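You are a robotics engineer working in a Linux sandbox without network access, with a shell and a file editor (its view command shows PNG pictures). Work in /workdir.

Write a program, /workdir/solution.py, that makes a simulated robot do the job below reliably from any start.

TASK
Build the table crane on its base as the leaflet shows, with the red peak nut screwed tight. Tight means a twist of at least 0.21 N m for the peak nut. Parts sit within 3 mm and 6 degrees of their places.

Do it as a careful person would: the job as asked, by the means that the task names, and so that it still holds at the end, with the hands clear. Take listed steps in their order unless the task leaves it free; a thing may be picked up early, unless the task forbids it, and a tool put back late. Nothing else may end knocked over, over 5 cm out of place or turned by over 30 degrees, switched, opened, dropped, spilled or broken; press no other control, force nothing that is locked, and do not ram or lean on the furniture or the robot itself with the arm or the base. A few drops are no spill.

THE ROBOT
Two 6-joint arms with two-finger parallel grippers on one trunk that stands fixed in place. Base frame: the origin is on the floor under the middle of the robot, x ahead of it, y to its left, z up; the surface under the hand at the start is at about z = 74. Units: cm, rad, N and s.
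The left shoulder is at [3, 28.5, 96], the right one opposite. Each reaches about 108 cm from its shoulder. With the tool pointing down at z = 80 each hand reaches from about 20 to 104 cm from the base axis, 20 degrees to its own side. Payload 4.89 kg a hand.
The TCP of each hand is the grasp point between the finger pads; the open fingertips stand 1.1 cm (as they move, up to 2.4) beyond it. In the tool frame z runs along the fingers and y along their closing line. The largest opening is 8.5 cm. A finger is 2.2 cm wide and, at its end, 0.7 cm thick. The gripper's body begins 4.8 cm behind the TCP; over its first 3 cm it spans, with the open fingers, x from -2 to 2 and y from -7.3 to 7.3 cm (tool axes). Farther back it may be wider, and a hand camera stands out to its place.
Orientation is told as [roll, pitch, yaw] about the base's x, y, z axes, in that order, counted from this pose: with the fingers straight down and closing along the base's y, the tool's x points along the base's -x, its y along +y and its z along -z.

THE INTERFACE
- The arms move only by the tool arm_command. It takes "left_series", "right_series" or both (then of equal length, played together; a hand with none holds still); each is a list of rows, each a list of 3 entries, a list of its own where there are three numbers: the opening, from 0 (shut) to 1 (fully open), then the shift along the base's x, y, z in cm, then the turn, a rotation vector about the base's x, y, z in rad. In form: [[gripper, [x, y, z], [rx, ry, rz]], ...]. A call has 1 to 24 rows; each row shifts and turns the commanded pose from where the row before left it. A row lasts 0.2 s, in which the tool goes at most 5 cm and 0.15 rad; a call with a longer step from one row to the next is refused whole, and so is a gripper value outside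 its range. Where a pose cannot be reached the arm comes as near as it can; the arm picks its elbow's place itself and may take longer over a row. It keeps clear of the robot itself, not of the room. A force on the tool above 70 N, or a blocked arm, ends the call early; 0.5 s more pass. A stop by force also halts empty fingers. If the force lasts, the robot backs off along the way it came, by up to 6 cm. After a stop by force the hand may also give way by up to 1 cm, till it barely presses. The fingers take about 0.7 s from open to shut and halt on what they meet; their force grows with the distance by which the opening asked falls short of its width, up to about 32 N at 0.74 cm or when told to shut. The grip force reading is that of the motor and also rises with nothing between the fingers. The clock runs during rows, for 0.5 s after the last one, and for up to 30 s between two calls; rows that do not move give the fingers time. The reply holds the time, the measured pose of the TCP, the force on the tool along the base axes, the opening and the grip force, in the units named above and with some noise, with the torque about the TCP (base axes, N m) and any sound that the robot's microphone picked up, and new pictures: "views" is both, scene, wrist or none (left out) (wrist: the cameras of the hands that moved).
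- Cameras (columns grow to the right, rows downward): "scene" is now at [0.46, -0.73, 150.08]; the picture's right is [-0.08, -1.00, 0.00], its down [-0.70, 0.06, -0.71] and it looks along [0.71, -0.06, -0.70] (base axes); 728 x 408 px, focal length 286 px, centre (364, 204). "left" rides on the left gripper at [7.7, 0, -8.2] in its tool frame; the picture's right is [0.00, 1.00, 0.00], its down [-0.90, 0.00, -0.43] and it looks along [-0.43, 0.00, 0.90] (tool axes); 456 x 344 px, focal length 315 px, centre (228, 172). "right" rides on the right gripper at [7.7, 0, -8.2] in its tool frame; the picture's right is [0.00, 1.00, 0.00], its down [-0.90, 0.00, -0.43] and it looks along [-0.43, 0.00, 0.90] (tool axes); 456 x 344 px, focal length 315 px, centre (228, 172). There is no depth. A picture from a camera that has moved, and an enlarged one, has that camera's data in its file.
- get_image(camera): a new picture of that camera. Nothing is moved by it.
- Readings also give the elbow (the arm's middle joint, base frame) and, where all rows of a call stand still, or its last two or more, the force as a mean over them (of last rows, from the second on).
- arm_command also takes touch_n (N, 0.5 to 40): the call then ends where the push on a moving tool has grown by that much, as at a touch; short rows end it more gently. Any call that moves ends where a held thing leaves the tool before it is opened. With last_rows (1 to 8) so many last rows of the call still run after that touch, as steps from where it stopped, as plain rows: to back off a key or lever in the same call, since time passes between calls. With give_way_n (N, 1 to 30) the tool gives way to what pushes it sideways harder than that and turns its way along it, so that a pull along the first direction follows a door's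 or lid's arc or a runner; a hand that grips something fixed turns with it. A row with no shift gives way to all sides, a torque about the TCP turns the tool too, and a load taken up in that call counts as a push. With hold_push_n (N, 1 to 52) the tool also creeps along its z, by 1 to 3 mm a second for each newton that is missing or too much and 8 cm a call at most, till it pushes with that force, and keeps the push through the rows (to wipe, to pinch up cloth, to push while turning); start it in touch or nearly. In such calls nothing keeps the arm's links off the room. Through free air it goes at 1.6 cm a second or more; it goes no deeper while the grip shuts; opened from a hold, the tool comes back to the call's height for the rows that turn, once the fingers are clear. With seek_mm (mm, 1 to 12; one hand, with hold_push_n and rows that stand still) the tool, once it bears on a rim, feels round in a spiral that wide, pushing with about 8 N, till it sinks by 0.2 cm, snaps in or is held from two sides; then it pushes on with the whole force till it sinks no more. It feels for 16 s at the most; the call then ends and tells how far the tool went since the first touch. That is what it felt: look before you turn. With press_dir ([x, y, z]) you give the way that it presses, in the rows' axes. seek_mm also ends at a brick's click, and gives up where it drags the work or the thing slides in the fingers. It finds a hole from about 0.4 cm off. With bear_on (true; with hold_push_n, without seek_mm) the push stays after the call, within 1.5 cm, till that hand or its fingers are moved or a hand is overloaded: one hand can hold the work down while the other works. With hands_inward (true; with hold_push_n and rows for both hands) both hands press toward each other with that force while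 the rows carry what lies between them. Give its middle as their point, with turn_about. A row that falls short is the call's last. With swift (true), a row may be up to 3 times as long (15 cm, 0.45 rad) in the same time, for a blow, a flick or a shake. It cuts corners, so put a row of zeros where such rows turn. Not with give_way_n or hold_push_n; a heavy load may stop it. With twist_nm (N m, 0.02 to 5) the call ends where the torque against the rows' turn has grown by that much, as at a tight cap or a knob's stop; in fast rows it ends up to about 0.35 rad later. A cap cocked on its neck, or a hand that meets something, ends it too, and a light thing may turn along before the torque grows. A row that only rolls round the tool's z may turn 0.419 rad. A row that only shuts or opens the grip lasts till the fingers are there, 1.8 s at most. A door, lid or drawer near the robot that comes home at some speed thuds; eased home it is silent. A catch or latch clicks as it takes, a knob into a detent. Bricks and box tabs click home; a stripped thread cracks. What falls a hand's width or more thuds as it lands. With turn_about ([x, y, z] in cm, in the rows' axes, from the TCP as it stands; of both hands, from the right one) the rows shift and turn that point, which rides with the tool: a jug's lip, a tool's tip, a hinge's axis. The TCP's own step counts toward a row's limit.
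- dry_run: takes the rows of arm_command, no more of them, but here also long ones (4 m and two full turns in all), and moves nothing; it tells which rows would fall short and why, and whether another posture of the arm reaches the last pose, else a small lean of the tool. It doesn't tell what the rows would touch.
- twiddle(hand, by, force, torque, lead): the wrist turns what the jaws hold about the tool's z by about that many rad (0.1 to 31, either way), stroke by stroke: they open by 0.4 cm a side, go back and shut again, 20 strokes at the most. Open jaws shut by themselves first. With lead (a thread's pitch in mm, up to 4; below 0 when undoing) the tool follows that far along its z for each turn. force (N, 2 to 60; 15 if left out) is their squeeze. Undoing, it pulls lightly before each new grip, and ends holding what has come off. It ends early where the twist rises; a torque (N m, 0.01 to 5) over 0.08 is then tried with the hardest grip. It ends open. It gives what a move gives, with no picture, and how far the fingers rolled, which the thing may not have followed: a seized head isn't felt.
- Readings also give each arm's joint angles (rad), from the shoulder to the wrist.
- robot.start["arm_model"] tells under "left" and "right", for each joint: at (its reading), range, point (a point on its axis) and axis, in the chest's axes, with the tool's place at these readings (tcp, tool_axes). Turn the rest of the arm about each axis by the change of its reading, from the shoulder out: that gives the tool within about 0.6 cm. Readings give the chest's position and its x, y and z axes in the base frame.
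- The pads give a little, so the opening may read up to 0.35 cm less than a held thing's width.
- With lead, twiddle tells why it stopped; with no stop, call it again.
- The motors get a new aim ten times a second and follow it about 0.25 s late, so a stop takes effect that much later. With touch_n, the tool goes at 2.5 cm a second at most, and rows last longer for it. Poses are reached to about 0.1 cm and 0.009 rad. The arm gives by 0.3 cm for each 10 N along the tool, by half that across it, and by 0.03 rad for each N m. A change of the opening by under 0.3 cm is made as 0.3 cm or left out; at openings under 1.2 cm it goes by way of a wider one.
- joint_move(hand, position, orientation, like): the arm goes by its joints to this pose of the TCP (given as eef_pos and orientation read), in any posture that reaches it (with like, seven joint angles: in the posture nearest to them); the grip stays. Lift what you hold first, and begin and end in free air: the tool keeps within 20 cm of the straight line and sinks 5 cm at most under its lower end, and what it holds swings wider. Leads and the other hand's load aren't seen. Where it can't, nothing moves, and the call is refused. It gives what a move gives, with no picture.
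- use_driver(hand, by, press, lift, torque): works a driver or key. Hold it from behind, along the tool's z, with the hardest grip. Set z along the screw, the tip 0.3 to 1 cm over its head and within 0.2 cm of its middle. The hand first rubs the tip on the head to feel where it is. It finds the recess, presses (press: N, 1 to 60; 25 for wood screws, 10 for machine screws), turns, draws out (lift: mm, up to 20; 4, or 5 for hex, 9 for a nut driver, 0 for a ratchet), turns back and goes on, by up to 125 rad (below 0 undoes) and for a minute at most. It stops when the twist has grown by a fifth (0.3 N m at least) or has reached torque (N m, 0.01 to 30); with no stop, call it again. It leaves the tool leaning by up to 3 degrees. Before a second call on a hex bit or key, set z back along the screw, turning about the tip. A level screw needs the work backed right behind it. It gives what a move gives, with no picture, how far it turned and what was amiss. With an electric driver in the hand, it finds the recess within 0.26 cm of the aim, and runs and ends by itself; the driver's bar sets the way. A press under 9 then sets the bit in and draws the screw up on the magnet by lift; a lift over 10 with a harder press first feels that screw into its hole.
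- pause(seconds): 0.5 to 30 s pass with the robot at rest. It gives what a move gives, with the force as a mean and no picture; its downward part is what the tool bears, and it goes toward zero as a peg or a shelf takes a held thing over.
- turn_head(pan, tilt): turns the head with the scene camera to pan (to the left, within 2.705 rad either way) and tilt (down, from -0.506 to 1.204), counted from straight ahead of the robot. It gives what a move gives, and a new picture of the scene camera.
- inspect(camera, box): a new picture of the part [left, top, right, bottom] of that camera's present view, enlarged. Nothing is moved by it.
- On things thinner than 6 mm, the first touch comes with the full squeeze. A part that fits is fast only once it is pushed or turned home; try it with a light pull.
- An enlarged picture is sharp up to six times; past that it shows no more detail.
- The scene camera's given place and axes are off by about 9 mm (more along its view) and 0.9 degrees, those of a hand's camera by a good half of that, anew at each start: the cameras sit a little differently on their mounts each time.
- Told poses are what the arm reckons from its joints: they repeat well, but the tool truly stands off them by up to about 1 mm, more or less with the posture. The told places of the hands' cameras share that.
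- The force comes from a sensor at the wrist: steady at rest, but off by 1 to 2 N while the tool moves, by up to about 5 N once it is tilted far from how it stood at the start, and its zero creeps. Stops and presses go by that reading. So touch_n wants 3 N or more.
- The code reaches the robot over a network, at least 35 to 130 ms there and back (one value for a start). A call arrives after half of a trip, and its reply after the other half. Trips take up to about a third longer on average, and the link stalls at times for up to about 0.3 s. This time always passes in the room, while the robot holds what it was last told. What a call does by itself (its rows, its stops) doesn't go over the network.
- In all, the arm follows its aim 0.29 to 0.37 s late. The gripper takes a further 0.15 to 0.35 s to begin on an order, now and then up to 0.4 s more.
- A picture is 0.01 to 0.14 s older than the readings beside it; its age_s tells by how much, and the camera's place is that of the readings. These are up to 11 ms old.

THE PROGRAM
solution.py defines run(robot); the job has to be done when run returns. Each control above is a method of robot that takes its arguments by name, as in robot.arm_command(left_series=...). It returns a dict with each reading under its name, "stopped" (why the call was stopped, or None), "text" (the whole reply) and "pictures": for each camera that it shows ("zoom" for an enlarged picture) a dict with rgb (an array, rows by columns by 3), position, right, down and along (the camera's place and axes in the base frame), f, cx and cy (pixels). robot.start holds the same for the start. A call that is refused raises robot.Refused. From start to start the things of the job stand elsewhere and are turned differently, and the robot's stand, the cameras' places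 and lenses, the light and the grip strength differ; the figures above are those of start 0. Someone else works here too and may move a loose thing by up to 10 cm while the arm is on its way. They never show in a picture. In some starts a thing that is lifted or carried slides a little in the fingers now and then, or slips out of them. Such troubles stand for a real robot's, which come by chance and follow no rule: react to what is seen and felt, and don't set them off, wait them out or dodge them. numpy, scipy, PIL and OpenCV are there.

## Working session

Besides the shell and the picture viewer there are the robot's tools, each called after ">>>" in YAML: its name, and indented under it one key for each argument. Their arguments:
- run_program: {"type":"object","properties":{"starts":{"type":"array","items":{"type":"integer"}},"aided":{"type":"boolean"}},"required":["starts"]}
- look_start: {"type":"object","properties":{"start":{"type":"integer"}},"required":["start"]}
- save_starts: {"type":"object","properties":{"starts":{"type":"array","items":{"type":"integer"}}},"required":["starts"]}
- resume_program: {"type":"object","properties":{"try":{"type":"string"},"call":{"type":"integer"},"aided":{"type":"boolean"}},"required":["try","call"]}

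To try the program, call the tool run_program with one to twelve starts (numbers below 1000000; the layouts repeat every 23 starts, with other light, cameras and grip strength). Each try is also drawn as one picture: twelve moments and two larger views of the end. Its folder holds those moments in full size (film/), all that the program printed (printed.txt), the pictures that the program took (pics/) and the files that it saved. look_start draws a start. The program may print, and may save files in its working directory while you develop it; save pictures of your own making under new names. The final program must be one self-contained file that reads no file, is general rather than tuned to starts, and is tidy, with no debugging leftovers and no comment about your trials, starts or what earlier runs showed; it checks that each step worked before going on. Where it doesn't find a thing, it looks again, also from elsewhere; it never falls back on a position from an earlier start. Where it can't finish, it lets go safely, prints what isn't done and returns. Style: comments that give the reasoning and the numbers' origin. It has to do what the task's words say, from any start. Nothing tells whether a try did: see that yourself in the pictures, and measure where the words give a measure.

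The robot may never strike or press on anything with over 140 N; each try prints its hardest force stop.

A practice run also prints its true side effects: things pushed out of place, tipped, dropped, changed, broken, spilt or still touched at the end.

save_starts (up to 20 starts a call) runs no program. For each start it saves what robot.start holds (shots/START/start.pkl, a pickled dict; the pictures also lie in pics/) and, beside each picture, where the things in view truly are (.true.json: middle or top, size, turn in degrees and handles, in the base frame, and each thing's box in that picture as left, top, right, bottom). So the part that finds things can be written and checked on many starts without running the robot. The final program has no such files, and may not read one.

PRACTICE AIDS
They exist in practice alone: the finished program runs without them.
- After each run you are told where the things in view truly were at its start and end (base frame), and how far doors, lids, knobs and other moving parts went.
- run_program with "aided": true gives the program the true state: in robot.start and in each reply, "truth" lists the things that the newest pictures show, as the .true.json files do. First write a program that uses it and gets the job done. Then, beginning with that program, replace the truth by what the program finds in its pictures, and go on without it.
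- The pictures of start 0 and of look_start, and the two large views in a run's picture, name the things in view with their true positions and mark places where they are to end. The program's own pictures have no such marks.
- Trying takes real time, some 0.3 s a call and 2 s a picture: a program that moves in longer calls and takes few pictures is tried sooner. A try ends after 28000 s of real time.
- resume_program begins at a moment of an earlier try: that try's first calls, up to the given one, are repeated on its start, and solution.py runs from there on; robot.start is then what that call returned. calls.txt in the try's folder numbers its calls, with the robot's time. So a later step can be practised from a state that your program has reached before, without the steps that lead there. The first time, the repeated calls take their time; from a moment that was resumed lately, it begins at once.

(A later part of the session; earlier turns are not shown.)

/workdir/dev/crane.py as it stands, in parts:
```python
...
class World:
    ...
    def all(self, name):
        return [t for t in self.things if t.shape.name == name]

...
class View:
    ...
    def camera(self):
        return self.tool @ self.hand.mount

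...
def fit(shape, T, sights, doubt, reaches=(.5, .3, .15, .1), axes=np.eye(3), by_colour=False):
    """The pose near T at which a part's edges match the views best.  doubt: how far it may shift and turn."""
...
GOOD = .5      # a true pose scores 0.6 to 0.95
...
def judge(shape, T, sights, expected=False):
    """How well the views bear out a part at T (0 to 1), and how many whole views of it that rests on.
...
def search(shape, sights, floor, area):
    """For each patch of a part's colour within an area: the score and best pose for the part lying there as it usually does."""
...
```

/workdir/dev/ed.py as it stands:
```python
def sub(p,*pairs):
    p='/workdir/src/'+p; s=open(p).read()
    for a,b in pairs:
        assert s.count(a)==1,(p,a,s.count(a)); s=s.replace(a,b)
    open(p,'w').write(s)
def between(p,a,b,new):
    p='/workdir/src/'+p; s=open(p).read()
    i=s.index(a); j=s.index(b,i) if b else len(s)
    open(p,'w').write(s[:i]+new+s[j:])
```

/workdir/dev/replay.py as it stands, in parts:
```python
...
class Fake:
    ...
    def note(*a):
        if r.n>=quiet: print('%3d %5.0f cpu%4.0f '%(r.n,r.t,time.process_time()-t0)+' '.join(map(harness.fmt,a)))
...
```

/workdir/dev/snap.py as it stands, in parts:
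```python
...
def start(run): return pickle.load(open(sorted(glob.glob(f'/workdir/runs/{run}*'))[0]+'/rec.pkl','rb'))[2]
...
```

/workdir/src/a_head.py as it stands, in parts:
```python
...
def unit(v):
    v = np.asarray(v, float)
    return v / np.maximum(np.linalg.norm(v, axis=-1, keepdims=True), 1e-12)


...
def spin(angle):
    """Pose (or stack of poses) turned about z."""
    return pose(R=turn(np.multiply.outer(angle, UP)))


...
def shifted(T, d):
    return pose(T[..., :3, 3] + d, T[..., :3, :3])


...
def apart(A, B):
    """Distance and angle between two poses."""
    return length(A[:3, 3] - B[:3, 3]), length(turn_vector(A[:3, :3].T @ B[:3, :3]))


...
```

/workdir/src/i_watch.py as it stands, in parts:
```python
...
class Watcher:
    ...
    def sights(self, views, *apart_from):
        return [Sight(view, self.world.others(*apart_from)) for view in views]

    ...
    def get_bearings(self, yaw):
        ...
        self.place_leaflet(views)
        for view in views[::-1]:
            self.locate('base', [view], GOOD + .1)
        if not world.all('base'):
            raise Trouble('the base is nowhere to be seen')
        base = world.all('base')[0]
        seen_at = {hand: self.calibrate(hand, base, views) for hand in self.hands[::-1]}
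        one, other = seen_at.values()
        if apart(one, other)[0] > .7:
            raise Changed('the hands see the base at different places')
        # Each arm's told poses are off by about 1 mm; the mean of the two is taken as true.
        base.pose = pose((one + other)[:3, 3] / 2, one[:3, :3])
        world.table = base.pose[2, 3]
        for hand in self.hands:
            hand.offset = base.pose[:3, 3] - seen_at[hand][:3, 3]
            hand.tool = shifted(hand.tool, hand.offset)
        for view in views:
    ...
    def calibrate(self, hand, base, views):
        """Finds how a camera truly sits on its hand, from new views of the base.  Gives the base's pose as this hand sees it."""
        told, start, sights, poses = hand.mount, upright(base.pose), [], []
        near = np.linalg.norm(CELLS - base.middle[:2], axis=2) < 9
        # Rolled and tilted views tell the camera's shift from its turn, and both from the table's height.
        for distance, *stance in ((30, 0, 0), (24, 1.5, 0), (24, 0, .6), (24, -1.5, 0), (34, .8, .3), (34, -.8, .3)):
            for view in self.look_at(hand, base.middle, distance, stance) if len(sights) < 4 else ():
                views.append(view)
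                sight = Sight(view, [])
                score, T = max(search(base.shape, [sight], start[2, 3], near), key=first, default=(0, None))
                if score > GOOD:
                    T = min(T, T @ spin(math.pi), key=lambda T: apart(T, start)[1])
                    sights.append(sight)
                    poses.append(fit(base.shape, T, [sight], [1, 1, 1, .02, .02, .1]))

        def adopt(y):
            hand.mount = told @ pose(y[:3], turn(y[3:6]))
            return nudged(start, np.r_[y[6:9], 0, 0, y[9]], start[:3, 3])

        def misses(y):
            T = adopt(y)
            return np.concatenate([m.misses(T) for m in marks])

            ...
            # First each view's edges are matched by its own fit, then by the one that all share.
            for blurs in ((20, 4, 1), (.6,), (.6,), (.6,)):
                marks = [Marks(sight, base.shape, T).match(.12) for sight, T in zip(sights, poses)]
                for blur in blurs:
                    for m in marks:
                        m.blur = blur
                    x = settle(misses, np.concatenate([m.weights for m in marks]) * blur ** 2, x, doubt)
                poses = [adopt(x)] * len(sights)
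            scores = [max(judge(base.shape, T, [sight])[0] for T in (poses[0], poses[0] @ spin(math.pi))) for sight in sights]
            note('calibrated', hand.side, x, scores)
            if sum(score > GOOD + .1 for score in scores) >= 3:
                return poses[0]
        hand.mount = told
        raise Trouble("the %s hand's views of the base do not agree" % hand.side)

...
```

View /workdir/pics/o.png

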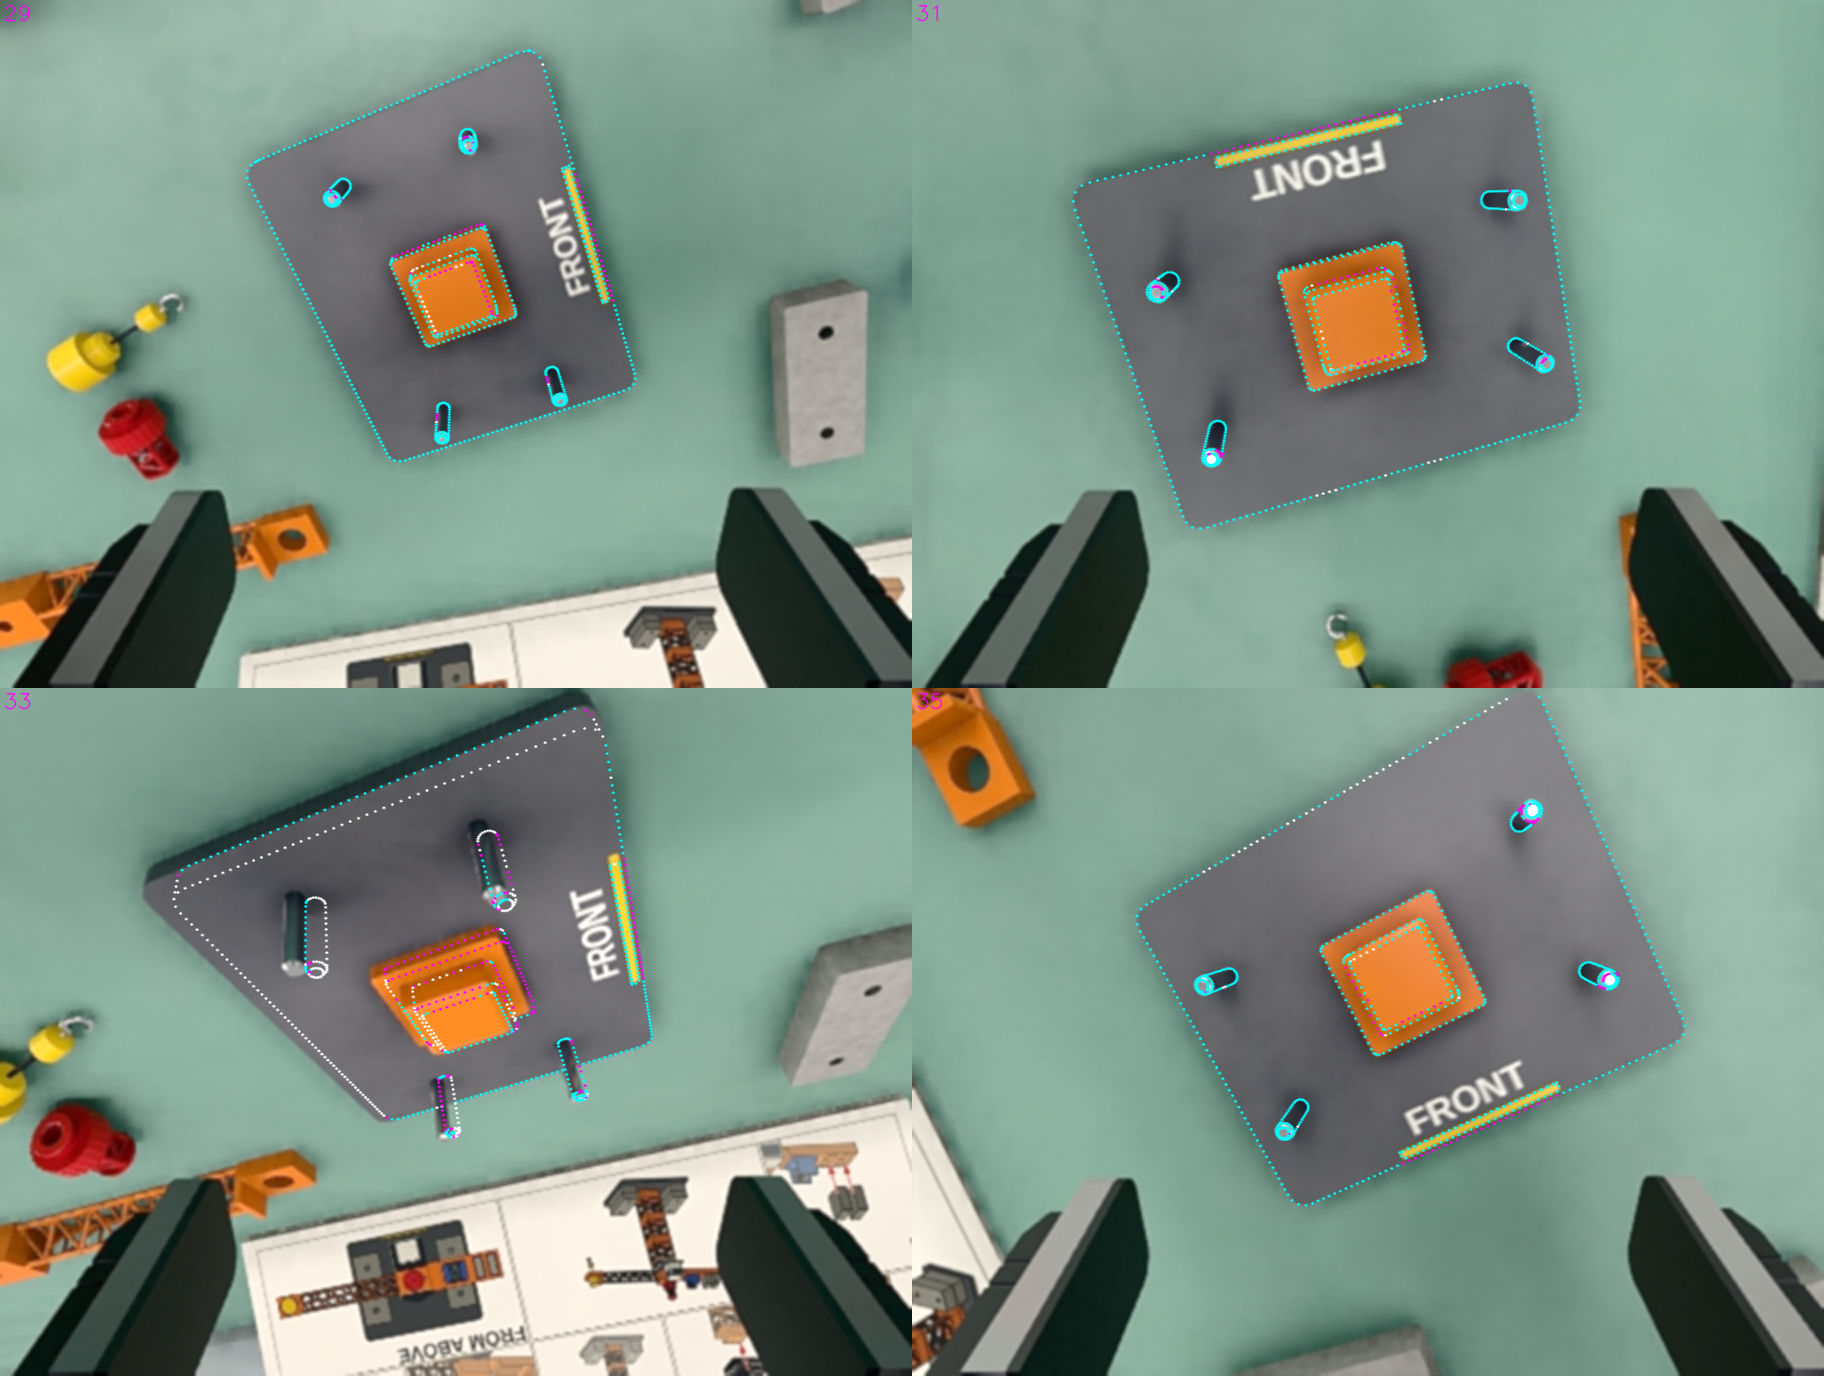

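```bash
cd /workdir && python - <<'EOF'
import sys; sys.path.insert(0,'dev')
from ed import *
sub('i_watch.py',
("""        # Rolled and tilted views tell the camera's shift""","""
        def rating(T, sight):
            return max(judge(base.shape, P, [sight])[0] for P in (T, T @ spin(math.pi)))

        # Rolled and tilted views tell the camera's shift"""),
("""                score, T = max(search(base.shape, [sight], start[2, 3], near), key=first, default=(0, None))
                if score > GOOD:
                    T = min(T, T @ spin(math.pi), key=lambda T: apart(T, start)[1])
                    sights.append(sight)
                    poses.append(fit(base.shape, T, [sight], [1, 1, 1, .02, .02, .1]))
""","""                T = max(search(base.shape, [sight], start[2, 3], near), key=first, default=(0, start))[1]
                T = min(T, T @ spin(math.pi), key=lambda T: apart(T, start)[1])
                # The distance is still in doubt, and from a wrong one the fit takes the plate's top edge for its foot.
                ray = unit(T[:3, 3] - view.camera[:3, 3])
                T = max((fit(base.shape, shifted(T, d * ray), [sight], [1, 1, 1, .02, .02, .1]) for d in (0, -1.2, 1.2)),
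                        key=lambda T: rating(T, sight))
                if rating(T, sight) > GOOD + .15:
                    sights.append(sight)
                    poses.append(T)
"""),
("""            scores = [max(judge(base.shape, T, [sight])[0] for T in (poses[0], poses[0] @ spin(math.pi))) for sight in sights]
            note('calibrated', hand.side, x, scores)
            if sum(score > GOOD + .1 for score in scores) >= 3:
""","""            note('calibrated', hand.side, x, [rating(poses[0], sight) for sight in sights])
            if all(rating(poses[0], sight) > GOOD + .1 for sight in sights):
"""),
("if apart(one, other)[0] > .7:","if apart(one, other)[0] > .45:"))
EOF
./build.sh; cat dev/replay.py
```

```text
"""Development only: runs the program against the recorded replies of a try."""
import sys; sys.path.insert(0,'/workdir/dev')
import numpy as np, rec, crane as C, harness, os, time
class End(BaseException): pass
class Fake:
    class Refused(Exception): pass
    def __init__(s,run,upto=10**9):
        L=[x for x in rec.load(run) if x[0]!='note']; s.start=L[0][2]; s.L=L[1:]; s.n=0; s.t=0; s.upto=upto
    def __getattr__(s,name):
        def call(**k):
            if s.n>=min(len(s.L),s.upto): raise End('end')
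            nm,kk,r,tag=s.L[s.n]
            if nm!=name: raise End('call %d: %s instead of %s'%(s.n+1,name,nm))
            s.n+=1; s.t=r.get('t',s.t)
            if r.get('refused'): raise s.Refused(r['refused'])
            return r
        return call
def replay(run,upto=10**9,quiet=0):
    r=Fake(run,upto); t0=time.process_time()
    def note(*a):
        if r.n>=quiet: print('%3d %5.0f cpu%4.0f '%(r.n,r.t,time.process_time()-t0)+' '.join(map(harness.fmt,a)))
    C.note=note
    b=C.Builder(r)
    try: b.build()
    except End as e: print('END',e)
    except C.Trouble as e: print('TROUBLE',e)
    return b
if __name__=='__main__':
    replay(sys.argv[1],*map(int,sys.argv[2:]))
```

```bash
cd /workdir && printf '%s\n' 33 17 23 26 27 41 42 | xargs -P2 -I{} bash -c 'python dev/replay.py 021_start{} 35 2>&1 | grep -E "calib|Step|Error|TROUB" | sed "s/^/{} /"' | cut -c1-170; for s in 4 6 10; do python dev/replay.py 017_start$s/ 35 | grep -E "calib|Step|END"; done | cut -c1-170
```

```text
17  26    42 cpu  11 calibrated right [-0.43 0.22 -0.55 -0.01 -0.01 0.00 0.64 -1.18 0.10 -0.01] [0.88 0.87 0.84 0.87]
17  35    68 cpu  19 calibrated left [0.17 0.01 -0.80 -0.00 0.01 -0.01 0.68 -1.18 0.12 -0.00] [0.87 0.80 0.81 0.85]
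33  26    43 cpu  10 calibrated right [0.04 -0.30 0.38 0.01 -0.01 -0.01 -1.10 -0.13 -0.13 0.00] [0.91 0.87 0.84 0.86]
33  35    71 cpu  20 calibrated left [-0.38 -0.26 0.73 0.01 -0.00 0.00 -1.08 -0.27 -0.07 0.01] [0.91 0.88 0.85 0.88]
23  26    44 cpu  11 calibrated right [-0.28 0.04 0.10 0.00 -0.01 0.00 -0.06 -0.75 0.00 -0.01] [0.84 0.84 0.85 0.85]
23  35    72 cpu  19 calibrated left [0.19 -0.06 -0.58 -0.00 0.01 0.00 0.00 -0.88 -0.05 -0.00] [0.83 0.77 0.83 0.85]
26  26    42 cpu  10 calibrated right [-0.13 0.15 -0.15 0.02 -0.00 0.00 -0.69 -0.28 -0.07 -0.00] [0.86 0.84 0.85 0.80]
26  35    68 cpu  18 calibrated left [-0.07 -0.10 0.48 -0.01 0.00 0.00 -0.65 -0.31 -0.10 -0.01] [0.81 0.78 0.89 0.78]
27  26    46 cpu  11 calibrated right [-0.26 0.23 0.26 0.00 -0.01 0.00 0.08 -0.57 0.05 -0.00] [0.83 0.81 0.84 0.85]
27  35    74 cpu  20 calibrated left [-0.29 0.40 -0.20 0.00 -0.00 -0.01 0.13 -0.59 0.04 -0.00] [0.82 0.76 0.84 0.83]
41  26    42 cpu   9 calibrated right [-0.49 -0.30 -0.52 -0.00 0.01 -0.00 -0.14 -0.20 0.05 0.00] [0.86 0.82 0.84 0.77]
41  35    69 cpu  18 calibrated left [0.08 -0.19 -0.61 0.00 0.00 -0.01 -0.20 -0.19 -0.03 0.00] [0.90 0.78 0.87 0.77]
42  26    43 cpu  10 calibrated right [0.49 0.30 -0.22 -0.01 -0.01 0.01 0.68 0.21 -0.07 -0.00] [0.82 0.81 0.85 0.76]
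42  35    69 cpu  19 calibrated left [-0.08 0.40 0.27 0.00 -0.00 0.00 0.64 0.18 -0.04 0.00] [0.87 0.82 0.83 0.82]
 26    44 cpu  10 calibrated right [0.05 -0.11 -0.56 -0.00 -0.01 -0.00 0.04 -0.37 0.12 -0.00] [0.85 0.85 0.88 0.85]
 35    73 cpu  19 calibrated left [-0.04 0.42 -0.00 -0.01 -0.00 -0.00 0.05 -0.38 0.03 0.00] [0.84 0.75 0.84 0.86]
END end
 26    46 cpu  10 calibrated right [0.28 0.23 0.10 0.00 0.00 0.00 0.04 0.36 -0.01 0.00] [0.89 0.85 0.88 0.77]
 35    74 cpu  18 calibrated left [-0.41 0.06 -0.53 -0.00 0.00 -0.00 -0.04 0.39 -0.04 0.01] [0.87 0.87 0.86 0.85]
END end
 26    47 cpu  11 calibrated right [0.28 -0.06 0.29 0.01 0.00 0.01 -0.74 0.26 0.13 -0.01] [0.91 0.88 0.89 0.86]
 35    76 cpu  19 calibrated left [0.47 0.10 0.40 -0.01 0.01 -0.01 -0.76 0.22 -0.03 0.01] [0.91 0.86 0.90 0.89]
END end
```

>>> run_program:
  starts: [17,23,33,42,27,41,26]
  aided: true

```text
start 17: the program ran to its end; ended at 786 s after 322 calls; force stops 0; side effects: none; picture: runs/022_start17/film.png
truly, at the start (base frame, cm): crane base middle [69.5, -9.5, 75.9], turned 0.0 degrees; ballast slab middle [75.3, 26.0, 74.8], turned -75.0 degrees; ballast slab middle [64.1, 26.1, 74.8], turned -161.0 degrees; ballast slab middle [89.2, 24.5, 74.8], turned -118.0 degrees; ballast slab middle [94.7, 11.8, 74.8], turned 161.0 degrees; mast section middle [74.3, -34.7, 77.3], turned 163.0 degrees; mast section middle [77.1, -45.8, 77.3], turned 8.0 degrees; mast section middle [70.5, -43.0, 77.3], turned -95.0 degrees; slewing deck middle [64.0, -30.0, 76.7], turned -139.0 degrees; crane jib middle [94.1, -12.4, 75.1], turned -90.0 degrees; crane cab middle [84.2, -14.4, 75.5], turned 5.0 degrees; counterweight middle [75.1, 1.9, 75.5], turned 27.0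 degrees; counterweight middle [73.4, 8.2, 75.5], turned -170.0 degrees; crane winch middle [69.2, 6.4, 75.5], turned -114.0 degrees; hook block middle [92.0, -41.1, 74.9], turned 3.0 degrees; peak nut middle [76.0, -26.3, 75.3], turned 38.0 degrees
truly, at the end (base frame, cm): crane base middle [69.5, -9.5, 75.9], turned 0.0 degrees; ballast slab middle [75.3, -9.6, 75.8], turned 180.0 degrees; ballast slab middle [75.3, -9.6, 77.4], turned -180.0 degrees; ballast slab middle [63.7, -9.6, 75.8], turned 180.0 degrees; ballast slab middle [63.7, -9.5, 77.4], turned 0.0 degrees; mast section middle [69.5, -9.5, 84.3], turned 179.0 degrees; mast section middle [69.5, -9.6, 89.7], turned -1.0 degrees; mast section middle [69.5, -9.5, 78.9], turned -91.0 degrees; slewing deck middle [69.5, -10.9, 94.5], turned 0.0 degrees; crane jib middle [73.1, -9.5, 95.2], turned 0.0 degrees; crane cab middle [69.5, -13.4, 95.6], turned 0.0 degrees; counterweight middle [58.7, -9.6, 96.0], turned 1.0 degrees; counterweight middle [60.6, -9.6, 96.0], turned -180.0 degrees; crane winch middle [63.7, -9.6, 96.0], turned -180.0 degrees; hook block middle [87.0, -9.4, 93.4], turned 79.0 degrees; peak nut middle [69.5, -9.6, 98.5], turned 156.0 degrees
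321 780s The crane is built and its nut is tight.
calls 322 t 785.9 cpu 99 real 1514 MB 382

start 23: the program ran to its end; ended at 876 s after 353 calls; force stops 0; side effects: none; picture: runs/022_start23/film.png
truly, at the start (base frame, cm): crane base middle [71.7, -7.0, 75.9], turned -32.0 degrees; ballast slab middle [76.1, 21.4, 74.8], turned -87.0 degrees; ballast slab middle [91.1, 38.9, 74.8], turned -142.0 degrees; ballast slab middle [84.6, 10.0, 74.8], turned 160.0 degrees; ballast slab middle [79.3, 35.0, 74.8], turned -56.0 degrees; mast section middle [63.5, -26.7, 77.3], turned 41.0 degrees; mast section middle [72.3, -49.2, 77.3], turned 93.0 degrees; mast section middle [72.2, -37.6, 77.3], turned 93.0 degrees; slewing deck middle [93.6, -32.5, 76.7], turned 175.0 degrees; crane jib middle [95.3, -7.3, 75.1], turned -91.0 degrees; crane cab middle [85.0, -43.3, 75.5], turned -146.0 degrees; counterweight middle [68.9, 37.3, 75.5], turned 163.0 degrees; counterweight middle [66.9, 9.3, 75.5], turned -44.0 degrees; crane winch middle [62.9, 19.5, 75.5], turned -180.0 degrees; hook block middle [87.4, -20.0, 74.9], turned -170.0 degrees; peak nut middle [81.5, -23.5, 75.3], turned 10.0 degrees
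truly, at the end (base frame, cm): crane base middle [71.7, -7.0, 75.9], turned -32.0 degrees; ballast slab middle [76.6, -10.0, 75.8], turned -32.0 degrees; ballast slab middle [76.7, -10.1, 77.4], turned -32.0 degrees; ballast slab middle [66.8, -3.9, 77.4], turned 148.0 degrees; ballast slab middle [66.8, -3.9, 75.8], turned -32.0 degrees; mast section middle [71.7, -7.0, 78.9], turned 57.0 degrees; mast section middle [71.7, -7.0, 89.7], turned 147.0 degrees; mast section middle [71.7, -7.0, 84.3], turned 146.0 degrees; slewing deck middle [71.0, -8.2, 94.5], turned -33.0 degrees; crane jib middle [74.8, -8.9, 95.2], turned -32.0 degrees; crane cab middle [69.6, -10.3, 95.6], turned -33.0 degrees; counterweight middle [64.2, -2.2, 96.0], turned 148.0 degrees; counterweight middle [62.7, -1.3, 96.0], turned -32.0 degrees; crane winch middle [66.9, -3.9, 96.0], turned 147.0 degrees; hook block middle [86.6, -16.4, 93.4], turned 73.0 degrees; peak nut middle [71.7, -7.0, 98.5], turned 139.0 degrees
85 190s Step 4: the slab is not as wide between the fingers as it should be.
352 870s The crane is built and its nut is tight.
calls 353 t 876.3 cpu 108 real 1753 MB 380

start 33: the program ran to its end; ended at 1035 s after 419 calls; force stops 0; side effects: none; picture: runs/022_start33/film.png
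truly, at the start (base frame, cm): crane base middle [89.0, 5.7, 75.9], turned -175.0 degrees; ballast slab middle [68.8, 2.0, 74.8], turned -20.0 degrees; ballast slab middle [79.6, 45.7, 74.8], turned -168.0 degrees; ballast slab middle [98.3, 21.5, 74.8], turned -91.0 degrees; ballast slab middle [80.0, 26.1, 74.8], turned -175.0 degrees; mast section middle [81.0, -39.5, 77.3], turned 15.0 degrees; mast section middle [77.0, -17.0, 77.3], turned 172.0 degrees; mast section middle [70.9, -9.4, 77.3], turned 136.0 degrees; slewing deck middle [73.5, -28.9, 76.7], turned 156.0 degrees; crane jib middle [101.5, -20.8, 75.1], turned 92.0 degrees; crane cab middle [86.5, -32.2, 75.5], turned -143.0 degrees; counterweight middle [71.3, 35.9, 75.5], turned -174.0 degrees; counterweight middle [72.6, 10.0, 75.5], turned -102.0 degrees; crane winch middle [94.0, 27.9, 75.5], turned 11.0 degrees; hook block middle [87.3, -10.0, 74.9], turned -167.0 degrees; peak nut middle [92.9, -11.6, 75.3], turned -1.0 degrees
truly, at the end (base frame, cm): crane base middle [83.1, 9.9, 75.9], turned -175.0 degrees; ballast slab middle [77.4, 9.4, 75.8], turned 5.0 degrees; ballast slab middle [77.4, 9.3, 77.4], turned 5.0 degrees; ballast slab middle [88.9, 10.4, 77.4], turned -175.0 degrees; ballast slab middle [89.0, 10.5, 75.8], turned -175.0 degrees; mast section middle [83.2, 9.9, 89.7], turned 6.0 degrees; mast section middle [83.2, 9.9, 84.3], turned -175.0 degrees; mast section middle [83.1, 9.9, 78.9], turned -175.0 degrees; slewing deck middle [83.0, 11.3, 94.5], turned -173.0 degrees; crane jib middle [79.6, 9.6, 95.2], turned -175.0 degrees; crane cab middle [82.7, 13.8, 95.6], turned -173.0 degrees; counterweight middle [93.9, 10.9, 96.0], turned -175.0 degrees; counterweight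 middle [92.0, 10.7, 96.0], turned -175.0 degrees; crane winch middle [88.8, 10.4, 96.0], turned 5.0 degrees; hook block middle [65.8, 8.3, 93.4], turned -96.0 degrees; peak nut middle [83.2, 9.9, 98.5], turned -114.0 degrees
298 797s Step 12: the cab has left the fingers.
418 1030s The crane is built and its nut is tight.
calls 419 t 1035.3 cpu 126 real 1975 MB 531

start 42: the program ran to its end; ended at 853 s after 362 calls; force stops 0; side effects: none; picture: runs/022_start42/film.png
truly, at the start (base frame, cm): crane base middle [78.2, -4.3, 75.9], turned -92.0 degrees; ballast slab middle [66.5, 40.5, 74.8], turned -144.0 degrees; ballast slab middle [78.7, 18.2, 74.8], turned 141.0 degrees; ballast slab middle [78.2, 39.3, 74.8], turned -1.0 degrees; ballast slab middle [90.4, 21.7, 74.8], turned 99.0 degrees; mast section middle [61.8, -19.2, 77.3], turned 85.0 degrees; mast section middle [72.5, -37.3, 77.3], turned -174.0 degrees; mast section middle [64.0, -27.5, 77.3], turned 85.0 degrees; slewing deck middle [74.9, -18.6, 76.7], turned -76.0 degrees; crane jib middle [93.9, -12.2, 75.1], turned -90.0 degrees; crane cab middle [61.0, -1.1, 75.5], turned 36.0 degrees; counterweight middle [94.2, 33.0, 75.5], turned 64.0 degrees; counterweight middle [63.1, 31.8, 75.5], turned 49.0 degrees; crane winch middle [78.8, 29.2, 75.5], turned 142.0 degrees; hook block middle [62.0, -8.9, 74.9], turned 11.0 degrees; peak nut middle [87.4, -21.5, 75.3], turned 143.0 degrees
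truly, at the end (base frame, cm): crane base middle [78.2, -4.3, 75.9], turned -92.0 degrees; ballast slab middle [78.0, -10.2, 77.4], turned -92.0 degrees; ballast slab middle [78.4, 1.5, 75.8], turned 88.0 degrees; ballast slab middle [78.4, 1.5, 77.4], turned -91.0 degrees; ballast slab middle [78.1, -10.1, 75.8], turned 88.0 degrees; mast section middle [78.3, -4.3, 89.7], turned 87.0 degrees; mast section middle [78.2, -4.3, 84.3], turned 177.0 degrees; mast section middle [78.2, -4.3, 78.9], turned 88.0 degrees; slewing deck middle [76.9, -4.2, 94.5], turned -93.0 degrees; crane jib middle [78.2, -7.8, 95.2], turned -92.0 degrees; crane cab middle [74.4, -4.1, 95.6], turned 87.0 degrees; counterweight middle [78.6, 4.7, 96.0], turned -92.0 degrees; counterweight middle [78.6, 6.5, 96.0], turned -92.0 degrees; crane winch middle [78.5, 1.4, 96.0], turned 88.0 degrees; hook block middle [77.7, -21.7, 93.4], turned 175.0 degrees; peak nut middle [78.3, -4.3, 98.5], turned -139.0 degrees
361 848s The crane is built and its nut is tight.
calls 362 t 853.3 cpu 108 real 1827 MB 386

start 27: the program ran to its end; ended at 939 s after 344 calls; force stops 0; side effects: none; picture: runs/022_start27/film.png
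truly, at the start (base frame, cm): crane base middle [77.2, -6.7, 75.9], turned -28.0 degrees; ballast slab middle [71.7, 21.5, 74.8], turned -111.0 degrees; ballast slab middle [67.5, 37.4, 74.8], turned 25.0 degrees; ballast slab middle [83.1, 15.2, 74.8], turned -163.0 degrees; ballast slab middle [80.1, 32.9, 74.8], turned 172.0 degrees; mast section middle [62.4, -5.4, 77.3], turned -78.0 degrees; mast section middle [61.8, -18.6, 77.3], turned -110.0 degrees; mast section middle [66.3, -37.7, 77.3], turned 123.0 degrees; slewing deck middle [76.2, -26.0, 76.7], turned 167.0 degrees; crane jib middle [94.6, 0.8, 75.1], turned -103.0 degrees; crane cab middle [89.8, -19.5, 75.5], turned -75.0 degrees; counterweight middle [75.9, 7.5, 75.5], turned -18.0 degrees; counterweight middle [72.0, 9.6, 75.5], turned 44.0 degrees; crane winch middle [61.9, 11.6, 75.5], turned 21.0 degrees; hook block middle [67.5, -20.7, 74.9], turned -1.0 degrees; peak nut middle [84.2, -39.1, 75.3], turned -174.0 degrees
truly, at the end (base frame, cm): crane base middle [77.2, -6.7, 75.9], turned -28.0 degrees; ballast slab middle [82.3, -9.4, 75.8], turned -28.0 degrees; ballast slab middle [82.3, -9.3, 77.4], turned 152.0 degrees; ballast slab middle [72.1, -3.9, 75.8], turned -28.0 degrees; ballast slab middle [72.1, -3.9, 77.4], turned 152.0 degrees; mast section middle [77.2, -6.6, 84.3], turned -119.0 degrees; mast section middle [77.2, -6.7, 78.9], turned -119.0 degrees; mast section middle [77.2, -6.6, 89.7], turned 151.0 degrees; slewing deck middle [76.6, -7.8, 94.5], turned -28.0 degrees; crane jib middle [80.4, -8.3, 95.2], turned -28.0 degrees; crane cab middle [75.4, -10.1, 95.6], turned -28.0 degrees; counterweight middle [69.3, -2.4, 96.0], turned -28.0 degrees; counterweight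 middle [67.7, -1.6, 96.0], turned -28.0 degrees; crane winch middle [72.2, -4.0, 96.0], turned -28.0 degrees; hook block middle [92.8, -14.8, 93.4], turned 73.0 degrees; peak nut middle [77.2, -6.6, 98.5], turned -95.0 degrees
151 359s Step 8: the deck has left the fingers.
343 933s The crane is built and its nut is tight.
calls 344 t 939.2 cpu 123 real 1717 MB 381

start 41: the program ran to its end; ended at 932 s after 367 calls; force stops 0; side effects: none; picture: runs/022_start41/film.png
truly, at the start (base frame, cm): crane base middle [80.2, -12.9, 75.9], turned -85.0 degrees; ballast slab middle [65.3, 2.4, 74.8], turned -55.0 degrees; ballast slab middle [74.3, 21.9, 74.8], turned 22.0 degrees; ballast slab middle [75.6, 3.9, 74.8], turned 13.0 degrees; ballast slab middle [93.5, 22.6, 74.8], turned -2.0 degrees; mast section middle [94.9, -41.5, 77.3], turned 22.0 degrees; mast section middle [63.4, -19.5, 77.3], turned 161.0 degrees; mast section middle [65.7, -29.0, 77.3], turned 167.0 degrees; slewing deck middle [63.5, -8.0, 76.7], turned 131.0 degrees; crane jib middle [91.3, -14.9, 75.1], turned -90.0 degrees; crane cab middle [84.0, -31.0, 75.5], turned 61.0 degrees; counterweight middle [100.0, -1.9, 75.5], turned 170.0 degrees; counterweight middle [66.3, 15.4, 75.5], turned 119.0 degrees; crane winch middle [86.9, 6.0, 75.5], turned -5.0 degrees; hook block middle [99.4, -16.9, 74.9], turned -169.0 degrees; peak nut middle [69.2, -34.6, 75.3], turned 180.0 degrees
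truly, at the end (base frame, cm): crane base middle [80.2, -12.9, 75.9], turned -85.0 degrees; ballast slab middle [80.7, -18.7, 75.8], turned -85.0 degrees; ballast slab middle [80.7, -18.7, 77.4], turned 95.0 degrees; ballast slab middle [79.8, -7.1, 75.8], turned 95.0 degrees; ballast slab middle [79.8, -7.2, 77.4], turned 94.0 degrees; mast section middle [80.2, -12.9, 89.7], turned 5.0 degrees; mast section middle [80.2, -12.9, 84.3], turned -176.0 degrees; mast section middle [80.2, -12.9, 78.9], turned -176.0 degrees; slewing deck middle [78.8, -13.0, 94.5], turned -85.0 degrees; crane jib middle [80.4, -16.5, 95.2], turned -86.0 degrees; crane cab middle [76.3, -13.2, 95.6], turned 95.0 degrees; counterweight middle [79.4, -2.1, 96.0], turned 94.0 degrees; counterweight middle [79.5, -3.9, 96.0], turned 94.0 degrees; crane winch middle [79.7, -7.2, 96.0], turned -86.0 degrees; hook block middle [81.5, -30.4, 93.4], turned -120.0 degrees; peak nut middle [80.2, -12.9, 98.5], turned -67.0 degrees
332 869s Step 15: the counterweight has left the fingers.
366 925s The crane is built and its nut is tight.
calls 367 t 931.5 cpu 116 real 1740 MB 526

start 26: the program ran to its end; ended at 881 s after 360 calls; force stops 0; side effects: none; picture: runs/022_start26/film.png
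truly, at the start (base frame, cm): crane base middle [82.6, -3.9, 75.9], turned -83.0 degrees; ballast slab middle [64.8, 30.0, 74.8], turned -73.0 degrees; ballast slab middle [65.0, 21.8, 74.8], turned -86.0 degrees; ballast slab middle [80.0, 27.5, 74.8], turned 68.0 degrees; ballast slab middle [74.1, 12.3, 74.8], turned 173.0 degrees; mast section middle [84.1, -40.3, 77.3], turned -36.0 degrees; mast section middle [93.5, -19.0, 77.3], turned 95.0 degrees; mast section middle [74.4, -39.4, 77.3], turned -142.0 degrees; slewing deck middle [71.1, -24.3, 76.7], turned 141.0 degrees; crane jib middle [98.3, 10.4, 75.1], turned 91.0 degrees; crane cab middle [85.9, -19.1, 75.5], turned 130.0 degrees; counterweight middle [94.9, 32.9, 75.5], turned 131.0 degrees; counterweight middle [83.0, 12.6, 75.5], turned -44.0 degrees; crane winch middle [89.4, 28.1, 75.5], turned 40.0 degrees; hook block middle [68.0, 2.3, 74.9], turned -2.0 degrees; peak nut middle [66.7, -36.6, 75.3], turned 25.0 degrees
truly, at the end (base frame, cm): crane base middle [81.3, -3.9, 75.9], turned -83.0 degrees; ballast slab middle [80.6, 1.8, 75.8], turned -83.0 degrees; ballast slab middle [82.1, -9.7, 75.8], turned -83.0 degrees; ballast slab middle [80.6, 1.8, 77.4], turned 97.0 degrees; ballast slab middle [82.0, -9.7, 77.4], turned 97.0 degrees; mast section middle [81.3, -3.9, 78.9], turned 6.0 degrees; mast section middle [81.3, -3.9, 89.7], turned 98.0 degrees; mast section middle [81.3, -3.9, 84.3], turned -83.0 degrees; slewing deck middle [80.0, -4.1, 94.5], turned -82.0 degrees; crane jib middle [81.7, -7.5, 95.2], turned -84.0 degrees; crane cab middle [77.5, -4.4, 95.6], turned 97.0 degrees; counterweight middle [80.3, 4.9, 96.0], turned 96.0 degrees; counterweight middle [80.2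, 6.8, 96.0], turned -84.0 degrees; crane winch middle [80.7, 1.7, 96.0], turned -83.0 degrees; hook block middle [83.2, -21.3, 93.4], turned -162.0 degrees; peak nut middle [81.4, -3.9, 98.5], turned 77.0 degrees
65 152s Step 2: the slab is not as wide between the fingers as it should be.
359 875s The crane is built and its nut is tight.
calls 360 t 880.7 cpu 107 real 1603 MB 386
```

```bash
cd /workdir && python dev/digest.py 022 | cut -c1-150; grep -H " twist " runs/022*/notes.txt runs/020*/notes.txt | cut -c6-120
```

```text
== 022_start17
slab    78   172  304 refit slab 0.69 [0.19 0.03]
slab    83   184  323 in hand slab 0.90 [0.01 -0.01 0.24] [-0.09 -0.16 -0.55] 3.65
slab    85   187  328 in hand slab 0.89 [0.02 -0.02 0.24] [-0.20 -0.28 -0.58] 3.65
mast   106   234  411 seated mast 0.94 1.00 [-0.19 0.02 0.09] [0.42 1.47 0.12]
hook   275   702 1374 gauge 0.78 0.60 [0.04 -0.01 0.01]
counte 321   780 1509 !! The crane is built and its nut is tight.
== 022_start23
        35    72  143 found winch 0.69 [63.01 19.50 75.35] 0.86 True
slab    55   131  238 in hand slab 0.97 [0.02 -0.03 0.28] [-0.02 -0.24 -0.13] 3.60
slab    57   134  243 in hand slab 0.95 [0.02 -0.03 0.27] [0.00 -0.25 -0.11] 3.60
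slab    83   187  328 gap 0.00 3.60
slab    85   190  331 !! Step 4: the slab is not as wide between the fingers as it should be.
slab    89   197  344 guess slab 0.88 [84.39 16.64 74.85] 177.84 True
slab    89   197  344 tracked slab 0.88 [84.39 16.64 74.85] 177.84 True
nut    182   399  677 refit nut 0.39 [0.01 0.01]
nut    223   638 1315 built mast 0.77 0.54 [-0.14 -0.30 -0.04] [-0.16 0.07 -1.93]
hook   289   771 1547 gauge 0.74 0.58 [0.05 -0.01 0.01]
counte 305   800 1600 ease 0.45 stopped in row 8 (left hand): the force on the t [-0.02 0.02 0.90]
counte 312   810 1620 above [0.04 0.00 1.44]
counte 314   812 1628 gauge 0.76 0.80 [0.17 -0.05 -0.46]
counte 321   822 1650 above [-0.02 -0.00 1.56]
counte 336   848 1697 in hand counterweight 0.59 [-0.00 -0.03 0.07] [0.02 -0.01 -0.00] 2.79
counte 352   870 1747 !! The crane is built and its nut is tight.
== 022_start26
base    35    70  151 move right base False 0 0.00 0.00
slab    62   148  251 at pick stopped in row 6 (left hand): the force on the t [0.03 -0.01 0.29]
slab    63   149  252 gap 0.00 3.60
slab    65   152  256 !! Step 2: the slab is not as wide between the fingers as it should be.
slab    69   158  266 guess slab 0.93 [64.34 23.58 74.79] 177.95 True
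slab    69   158  266 tracked slab 0.93 [64.34 23.58 74.79] 177.95 True
mast   148   324  514 push [0.03 0.02 0.92]
mast   155   332  527 above [0.02 0.02 1.90]
winch  273   715 1292 seated winch 0.67 1.59 [-0.01 -0.03 0.01] [-0.93 -0.25 0.54]
cab    288   748 1354 gauge 0.66 0.63 [-0.19 0.00 0.05]
hook   311   797 1459 spiral None [0.05 -0.00 -0.08]
counte 359   875 1597 built mast 0.78 0.25 [-0.41 -0.10 -0.01] [0.17 0.23 -0.41]
counte 359   875 1598 !! The crane is built and its nut is tight.
== 022_start27
deck   151   359  552 !! Step 8: the deck has left the fingers.
deck   155   367  576 guess deck 0.77 [73.87 -31.37 75.61] 0.39 True
deck   162   398  616 tracked deck 0.77 [73.89 -31.31 75.61] 0.31 True
jib    191   475  728 seated jib 0.91 0.73 [-0.06 -0.01 0.18] [0.15 1.11 0.11]
nut    233   724 1363 built slab 0.77 0.76 [0.04 -0.32 0.00] [0.10 -0.08 -0.11]
cab    270   797 1484 built deck 0.53 0.47 [0.02 0.09 -0.03] [0.15 -0.12 0.31]
cab    283   815 1530 seated cab 0.94 2.00 [0.03 -0.20 0.14] [0.23 -0.05 0.10]
hook   297   850 1582 gauge 0.74 0.58 [0.06 0.00 -0.00]
counte 343   933 1711 !! The crane is built and its nut is tight.
== 022_start33
base    35    71  154 move left base False 0 10.00 10.00
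slab    81   190  325 in hand slab 0.95 [0.01 -0.03 0.41] [-0.04 -0.15 -0.42] 3.60
slab    83   193  330 in hand slab 0.95 [0.01 -0.03 0.41] [-0.02 -0.19 -0.40] 3.60
mast   146   328  550 in hand mast 0.92 [0.12 -0.01 0.34] [-0.11 0.22 0.07] 4.35
mast   148   331  556 in hand mast 0.92 [0.12 -0.01 0.34] [-0.10 0.28 0.07] 4.35
deck   157   347  585 refit deck 0.69 [0.08 0.00]
deck   157   347  585 refit deck 0.66 [0.08 0.00]
deck   157   347  585 refit deck 0.63 [0.08 0.00]
jib    173   382  638 gap 3.25 3.00
jib    176   390  651 in hand jib 0.63 [-0.16 0.02 0.53] [0.09 -0.08 -0.08] 3.16
jib    178   393  657 in hand jib 0.64 [-0.12 0.01 0.49] [0.18 -0.13 -0.08] 3.16
jib    198   435  730 seated jib 0.85 0.70 [0.08 0.00 0.19] [-0.11 0.22 -0.08]
nut    201   444  739 refit nut 0.25 [0.05 0.00]
nut    201   444  740 refit nut 0.47 [0.45 0.06]
nut    201   444  740 refit nut 0.84 [1.07 0.12]
cab    298   797 1530 !! Step 12: the cab has left the fingers.
cab    303   808 1547 guess cab 0.85 [78.10 -16.87 75.43] 176.61 True
cab    303   808 1547 tracked cab 0.85 [78.10 -16.87 75.43] 176.61 True
cab    327   865 1640 ease 0.65 stopped in row 9 (left hand): the force on the t [0.01 -0.00 0.98]
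cab    334   876 1657 above [-0.01 -0.02 1.69]
hook   361   933 1787 spiral None [0.06 -0.01 0.10]
counte 391   988 1879 in hand counterweight 0.83 [0.03 -0.02 0.17] [0.04 -0.08 -0.05] 2.81
counte 418  1030 1970 !! The crane is built and its nut is tight.
== 022_start41
hook    98   229  365 in hand hook 0.92 [0.04 -0.03 0.13] [-0.03 0.06 -0.17] 2.35
hook   102   236  374 refit hook 0.28 [0.05 0.03]
hook   102   236  374 refit hook 0.92 [0.66 0.09]
counte 109   260  410 in hand counterweight 0.70 [0.15 0.03 0.18] [0.05 -0.00 -0.07] 2.79
counte 111   263  414 in hand counterweight 0.72 [0.15 0.03 0.18] [0.06 -0.02 -0.08] 2.79
mast   130   303  473 seated mast 0.91 1.00 [-0.04 -0.17 0.06] [-1.30 0.20 0.37]
jib    184   410  652 seated jib 0.84 0.66 [0.08 0.00 0.16] [0.01 0.77 -0.22]
cab    262   726 1381 built deck 0.41 0.50 [0.01 0.09 -0.04] [0.25 0.02 -0.23]
cab    264   728 1385 built deck 0.43 0.95 [0.01 0.08 -0.02] [0.00 -0.24 0.17]
hook   302   812 1545 gauge 0.76 0.78 [-0.18 -0.11 0.03]
hook   302   812 1545 spiral None [-0.16 0.01 0.10]
counte 332   869 1639 !! Step 15: the counterweight has left the fingers.
counte 344   889 1668 guess counterweight 0.84 [78.08 8.74 75.51] 1.92 True
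counte 344   889 1668 tracked counterweight 0.84 [78.08 8.74 75.51] 1.92 True
counte 366   925 1734 !! The crane is built and its nut is tight.
== 022_start42
mast    96   216  369 in hand mast 0.84 [0.04 0.01 0.73] [0.50 0.13 -0.30] 4.37
mast    98   219  375 in hand mast 0.84 [0.05 0.01 0.74] [0.77 0.38 -0.33] 4.37
mast   105   231  399 seated mast 0.89 1.00 [-0.01 -0.17 0.13] [-1.03 -0.26 0.07]
jib    158   330  576 seated jib 0.83 0.65 [0.08 -0.01 0.17] [0.03 0.87 -0.12]
nut    160   337  584 refit nut 0.30 [0.13 0.09]
nut    160   337  584 refit nut 0.33 [0.05 0.07]
nut    160   337  584 refit nut 0.80 [1.01 0.10]
nut    169   359  616 refit nut 0.63 [0.21 0.02]
nut    169   359  616 refit nut 0.81 [0.51 0.05]
hook   276   713 1521 spiral None [0.05 0.04 -0.02]
counte 294   746 1578 gauge 0.68 0.73 [0.03 0.03 -0.27]
counte 301   755 1600 above [-0.00 0.03 1.51]
counte 303   758 1609 gauge 0.73 0.74 [0.14 0.03 -0.37]
counte 310   767 1631 above [0.04 0.08 1.44]
counte 332   805 1714 gauge 0.69 0.70 [0.05 0.01 -0.25]
counte 339   816 1739 above [0.02 0.02 1.48]
counte 341   818 1748 gauge 0.65 0.69 [0.11 -0.00 -0.32]
counte 348   829 1775 above [0.03 -0.07 1.57]
counte 361   848 1821 !! The crane is built and its nut is tight.
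022_start17/notes.txt:207   583 1161 twiddle the twist at the wrist rose to the torque asked  2.29 -0.12 [-0.01 0.0
022_start17/notes.txt:212   589 1170 twist -4.67 [-0.02 -0.09 20.13] [-0.11 -0.03 -4.67]
022_start17/notes.txt:223   606 1199 twist 0.22 [-0.00 -0.12 20.11] [0.02 -0.04 0.22]
022_start17/notes.txt:321   780 1509 twist 0.51 [-0.08 0.04 20.11] [0.37 -0.10 0.51]
022_start23/notes.txt:218   632 1307 twiddle the twist at the wrist rose to the torque asked  2.65 -0.08 [-0.05 0.0
022_start23/notes.txt:223   638 1316 twist -4.77 [0.03 -0.04 20.10] [0.02 0.17 -4.77]
022_start23/notes.txt:234   656 1348 twist 0.23 [-0.00 -0.07 20.09] [0.20 0.08 0.23]
022_start23/notes.txt:352   870 1747 twist -0.28 [0.03 0.01 20.08] [0.29 -0.22 -0.28]
022_start26/notes.txt:237   653 1194 twiddle the twist at the wrist rose to the torque asked  1.85 -0.10 [0.05 0.20
022_start26/notes.txt:242   660 1206 twist -6.54 [0.01 -0.00 20.08] [0.61 0.08 -6.54]
022_start26/notes.txt:253   679 1243 twist -0.26 [0.02 0.02 20.05] [0.42 0.11 -0.26]
022_start26/notes.txt:359   875 1598 twist -0.43 [-0.03 0.01 20.08] [0.16 -0.17 -0.43]
022_start27/notes.txt:228   718 1354 twiddle the twist at the wrist rose to the torque asked  2.39 -0.15 [0.00 -0.0
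022_start27/notes.txt:233   724 1363 twist -5.15 [-0.01 -0.02 20.16] [-0.50 0.26 -5.15]
022_start27/notes.txt:244   744 1400 twist -0.18 [0.10 0.05 20.06] [-0.22 -0.09 -0.18]
022_start27/notes.txt:343   933 1711 twist 0.31 [0.11 0.05 20.04] [-0.14 -0.25 0.31]
022_start33/notes.txt:246   701 1377 twiddle the twist at the wrist rose to the torque asked  2.13 -0.17 [0.01 0.00
022_start33/notes.txt:251   707 1387 twist -4.17 [0.12 0.06 20.23] [-0.82 -0.23 -4.17]
022_start33/notes.txt:262   725 1419 twist -0.79 [0.09 -0.05 20.22] [-0.41 -0.28 -0.79]
022_start33/notes.txt:407  1012 1939 twist -0.93 [-0.04 -0.03 20.10] [-0.16 0.02 -0.93]
022_start33/notes.txt:418  1030 1970 twist -0.09 [-0.03 -0.03 20.07] [-0.05 0.09 -0.09]
022_start41/notes.txt:220   641 1256 twiddle the twist at the wrist rose to the torque asked  1.96 -0.06 [0.01 0.08
022_start41/notes.txt:225   648 1265 twist -4.28 [-0.06 -0.03 20.07] [0.43 0.54 -4.28]
022_start41/notes.txt:236   667 1294 twist -0.03 [0.01 0.01 20.04] [0.36 0.24 -0.03]
022_start41/notes.txt:366   925 1734 twist 0.05 [-0.07 0.05 20.06] [0.74 -0.09 0.05]
022_start42/notes.txt:206   583 1256 twiddle the twist at the wrist rose to the torque asked  1.80 -0.16 [-0.10 0.0
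022_start42/notes.txt:211   590 1267 twist -3.32 [0.01 -0.06 20.13] [-0.19 0.04 -3.32]
022_start42/notes.txt:222   609 1302 twist 0.37 [0.02 0.03 20.08] [-0.10 0.10 0.37]
022_start42/notes.txt:361   848 1821 twist 0.09 [-0.10 0.13 20.06] [1.22 -0.16 0.09]
020_start12/notes.txt:215   600 1246 twiddle the twist at the wrist rose to the torque asked  1.94 -0.12 [-0.01 0.0
020_start12/notes.txt:220   607 1256 twist -4.60 [0.07 0.01 20.06] [0.09 0.33 -4.60]
020_start12/notes.txt:231   627 1296 twist -0.12 [0.09 0.02 20.05] [0.56 0.14 -0.13]
020_start12/notes.txt:362   861 1815 twist 0.11 [0.02 -0.09 20.08] [0.82 -0.06 0.11]
020_start14/notes.txt:251   686 1412 twiddle the twist at the wrist rose to the torque asked  2.39 -0.19 [0.03 -0.0
020_start14/notes.txt:256   693 1423 twist -5.32 [0.06 -0.09 20.22] [0.07 -0.19 -5.32]
020_start14/notes.txt:267   711 1460 twist 0.22 [-0.10 -0.11 20.15] [-0.39 -0.27 0.22]
020_start14/notes.txt:446  1060 2098 twist -0.25 [-0.12 -0.05 20.09] [-0.69 0.20 -0.24]
020_start15/notes.txt:225   647 1380 twiddle the twist at the wrist rose to the torque asked  2.43 -0.12 [0.07 0.02
020_start15/notes.txt:230   654 1391 twist -2.05 [0.03 -0.00 20.13] [0.52 -0.02 -2.05]
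020_start15/notes.txt:241   672 1426 twist -0.17 [0.05 0.05 20.11] [0.63 0.05 -0.17]
020_start15/notes.txt:357   875 1832 twist -0.25 [-0.01 0.06 20.09] [1.33 -0.20 -0.25]
020_start16/notes.txt:228   653 1317 twiddle the twist at the wrist rose to the torque asked  2.36 -0.06 [-0.06 0.0
020_start16/notes.txt:233   659 1327 twist -4.11 [0.00 0.01 20.04] [0.40 -0.04 -4.11]
020_start16/notes.txt:244   677 1366 twist -0.11 [0.00 0.01 20.07] [0.10 0.17 -0.11]
020_start16/notes.txt:342   855 1718 twist -0.06 [-0.04 -0.03 20.09] [-0.43 -0.12 -0.06]
020_start7/notes.txt:202   599 1258 twiddle the twist at the wrist rose to the torque asked  1.92 -0.16 [-0.01 -0.0
020_start7/notes.txt:207   607 1269 twist -3.45 [0.03 -0.01 20.15] [0.26 0.15 -3.45]
020_start7/notes.txt:218   626 1307 twist -0.07 [0.01 0.09 20.07] [0.33 -0.02 -0.07]
020_start7/notes.txt:320   823 1701 twist 0.20 [-0.00 0.08 20.10] [0.70 -0.07 0.21]
020_start9/notes.txt:268   741 1467 twiddle the twist at the wrist rose to the torque asked  1.99 -0.11 [0.08 0.06 
020_start9/notes.txt:273   748 1479 twist -3.68 [-0.05 -0.01 20.07] [-0.32 0.24 -3.68]
020_start9/notes.txt:284   767 1513 twist -0.12 [-0.10 -0.06 20.09] [-0.28 0.26 -0.12]
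020_start9/notes.txt:424  1036 2051 twist 1.70 [-0.05 -0.08 20.05] [0.03 -0.20 1.70]
020_start9/notes.txt:435  1054 2087 twist 0.28 [-0.09 -0.07 20.05] [-0.36 -0.21 0.28]
```

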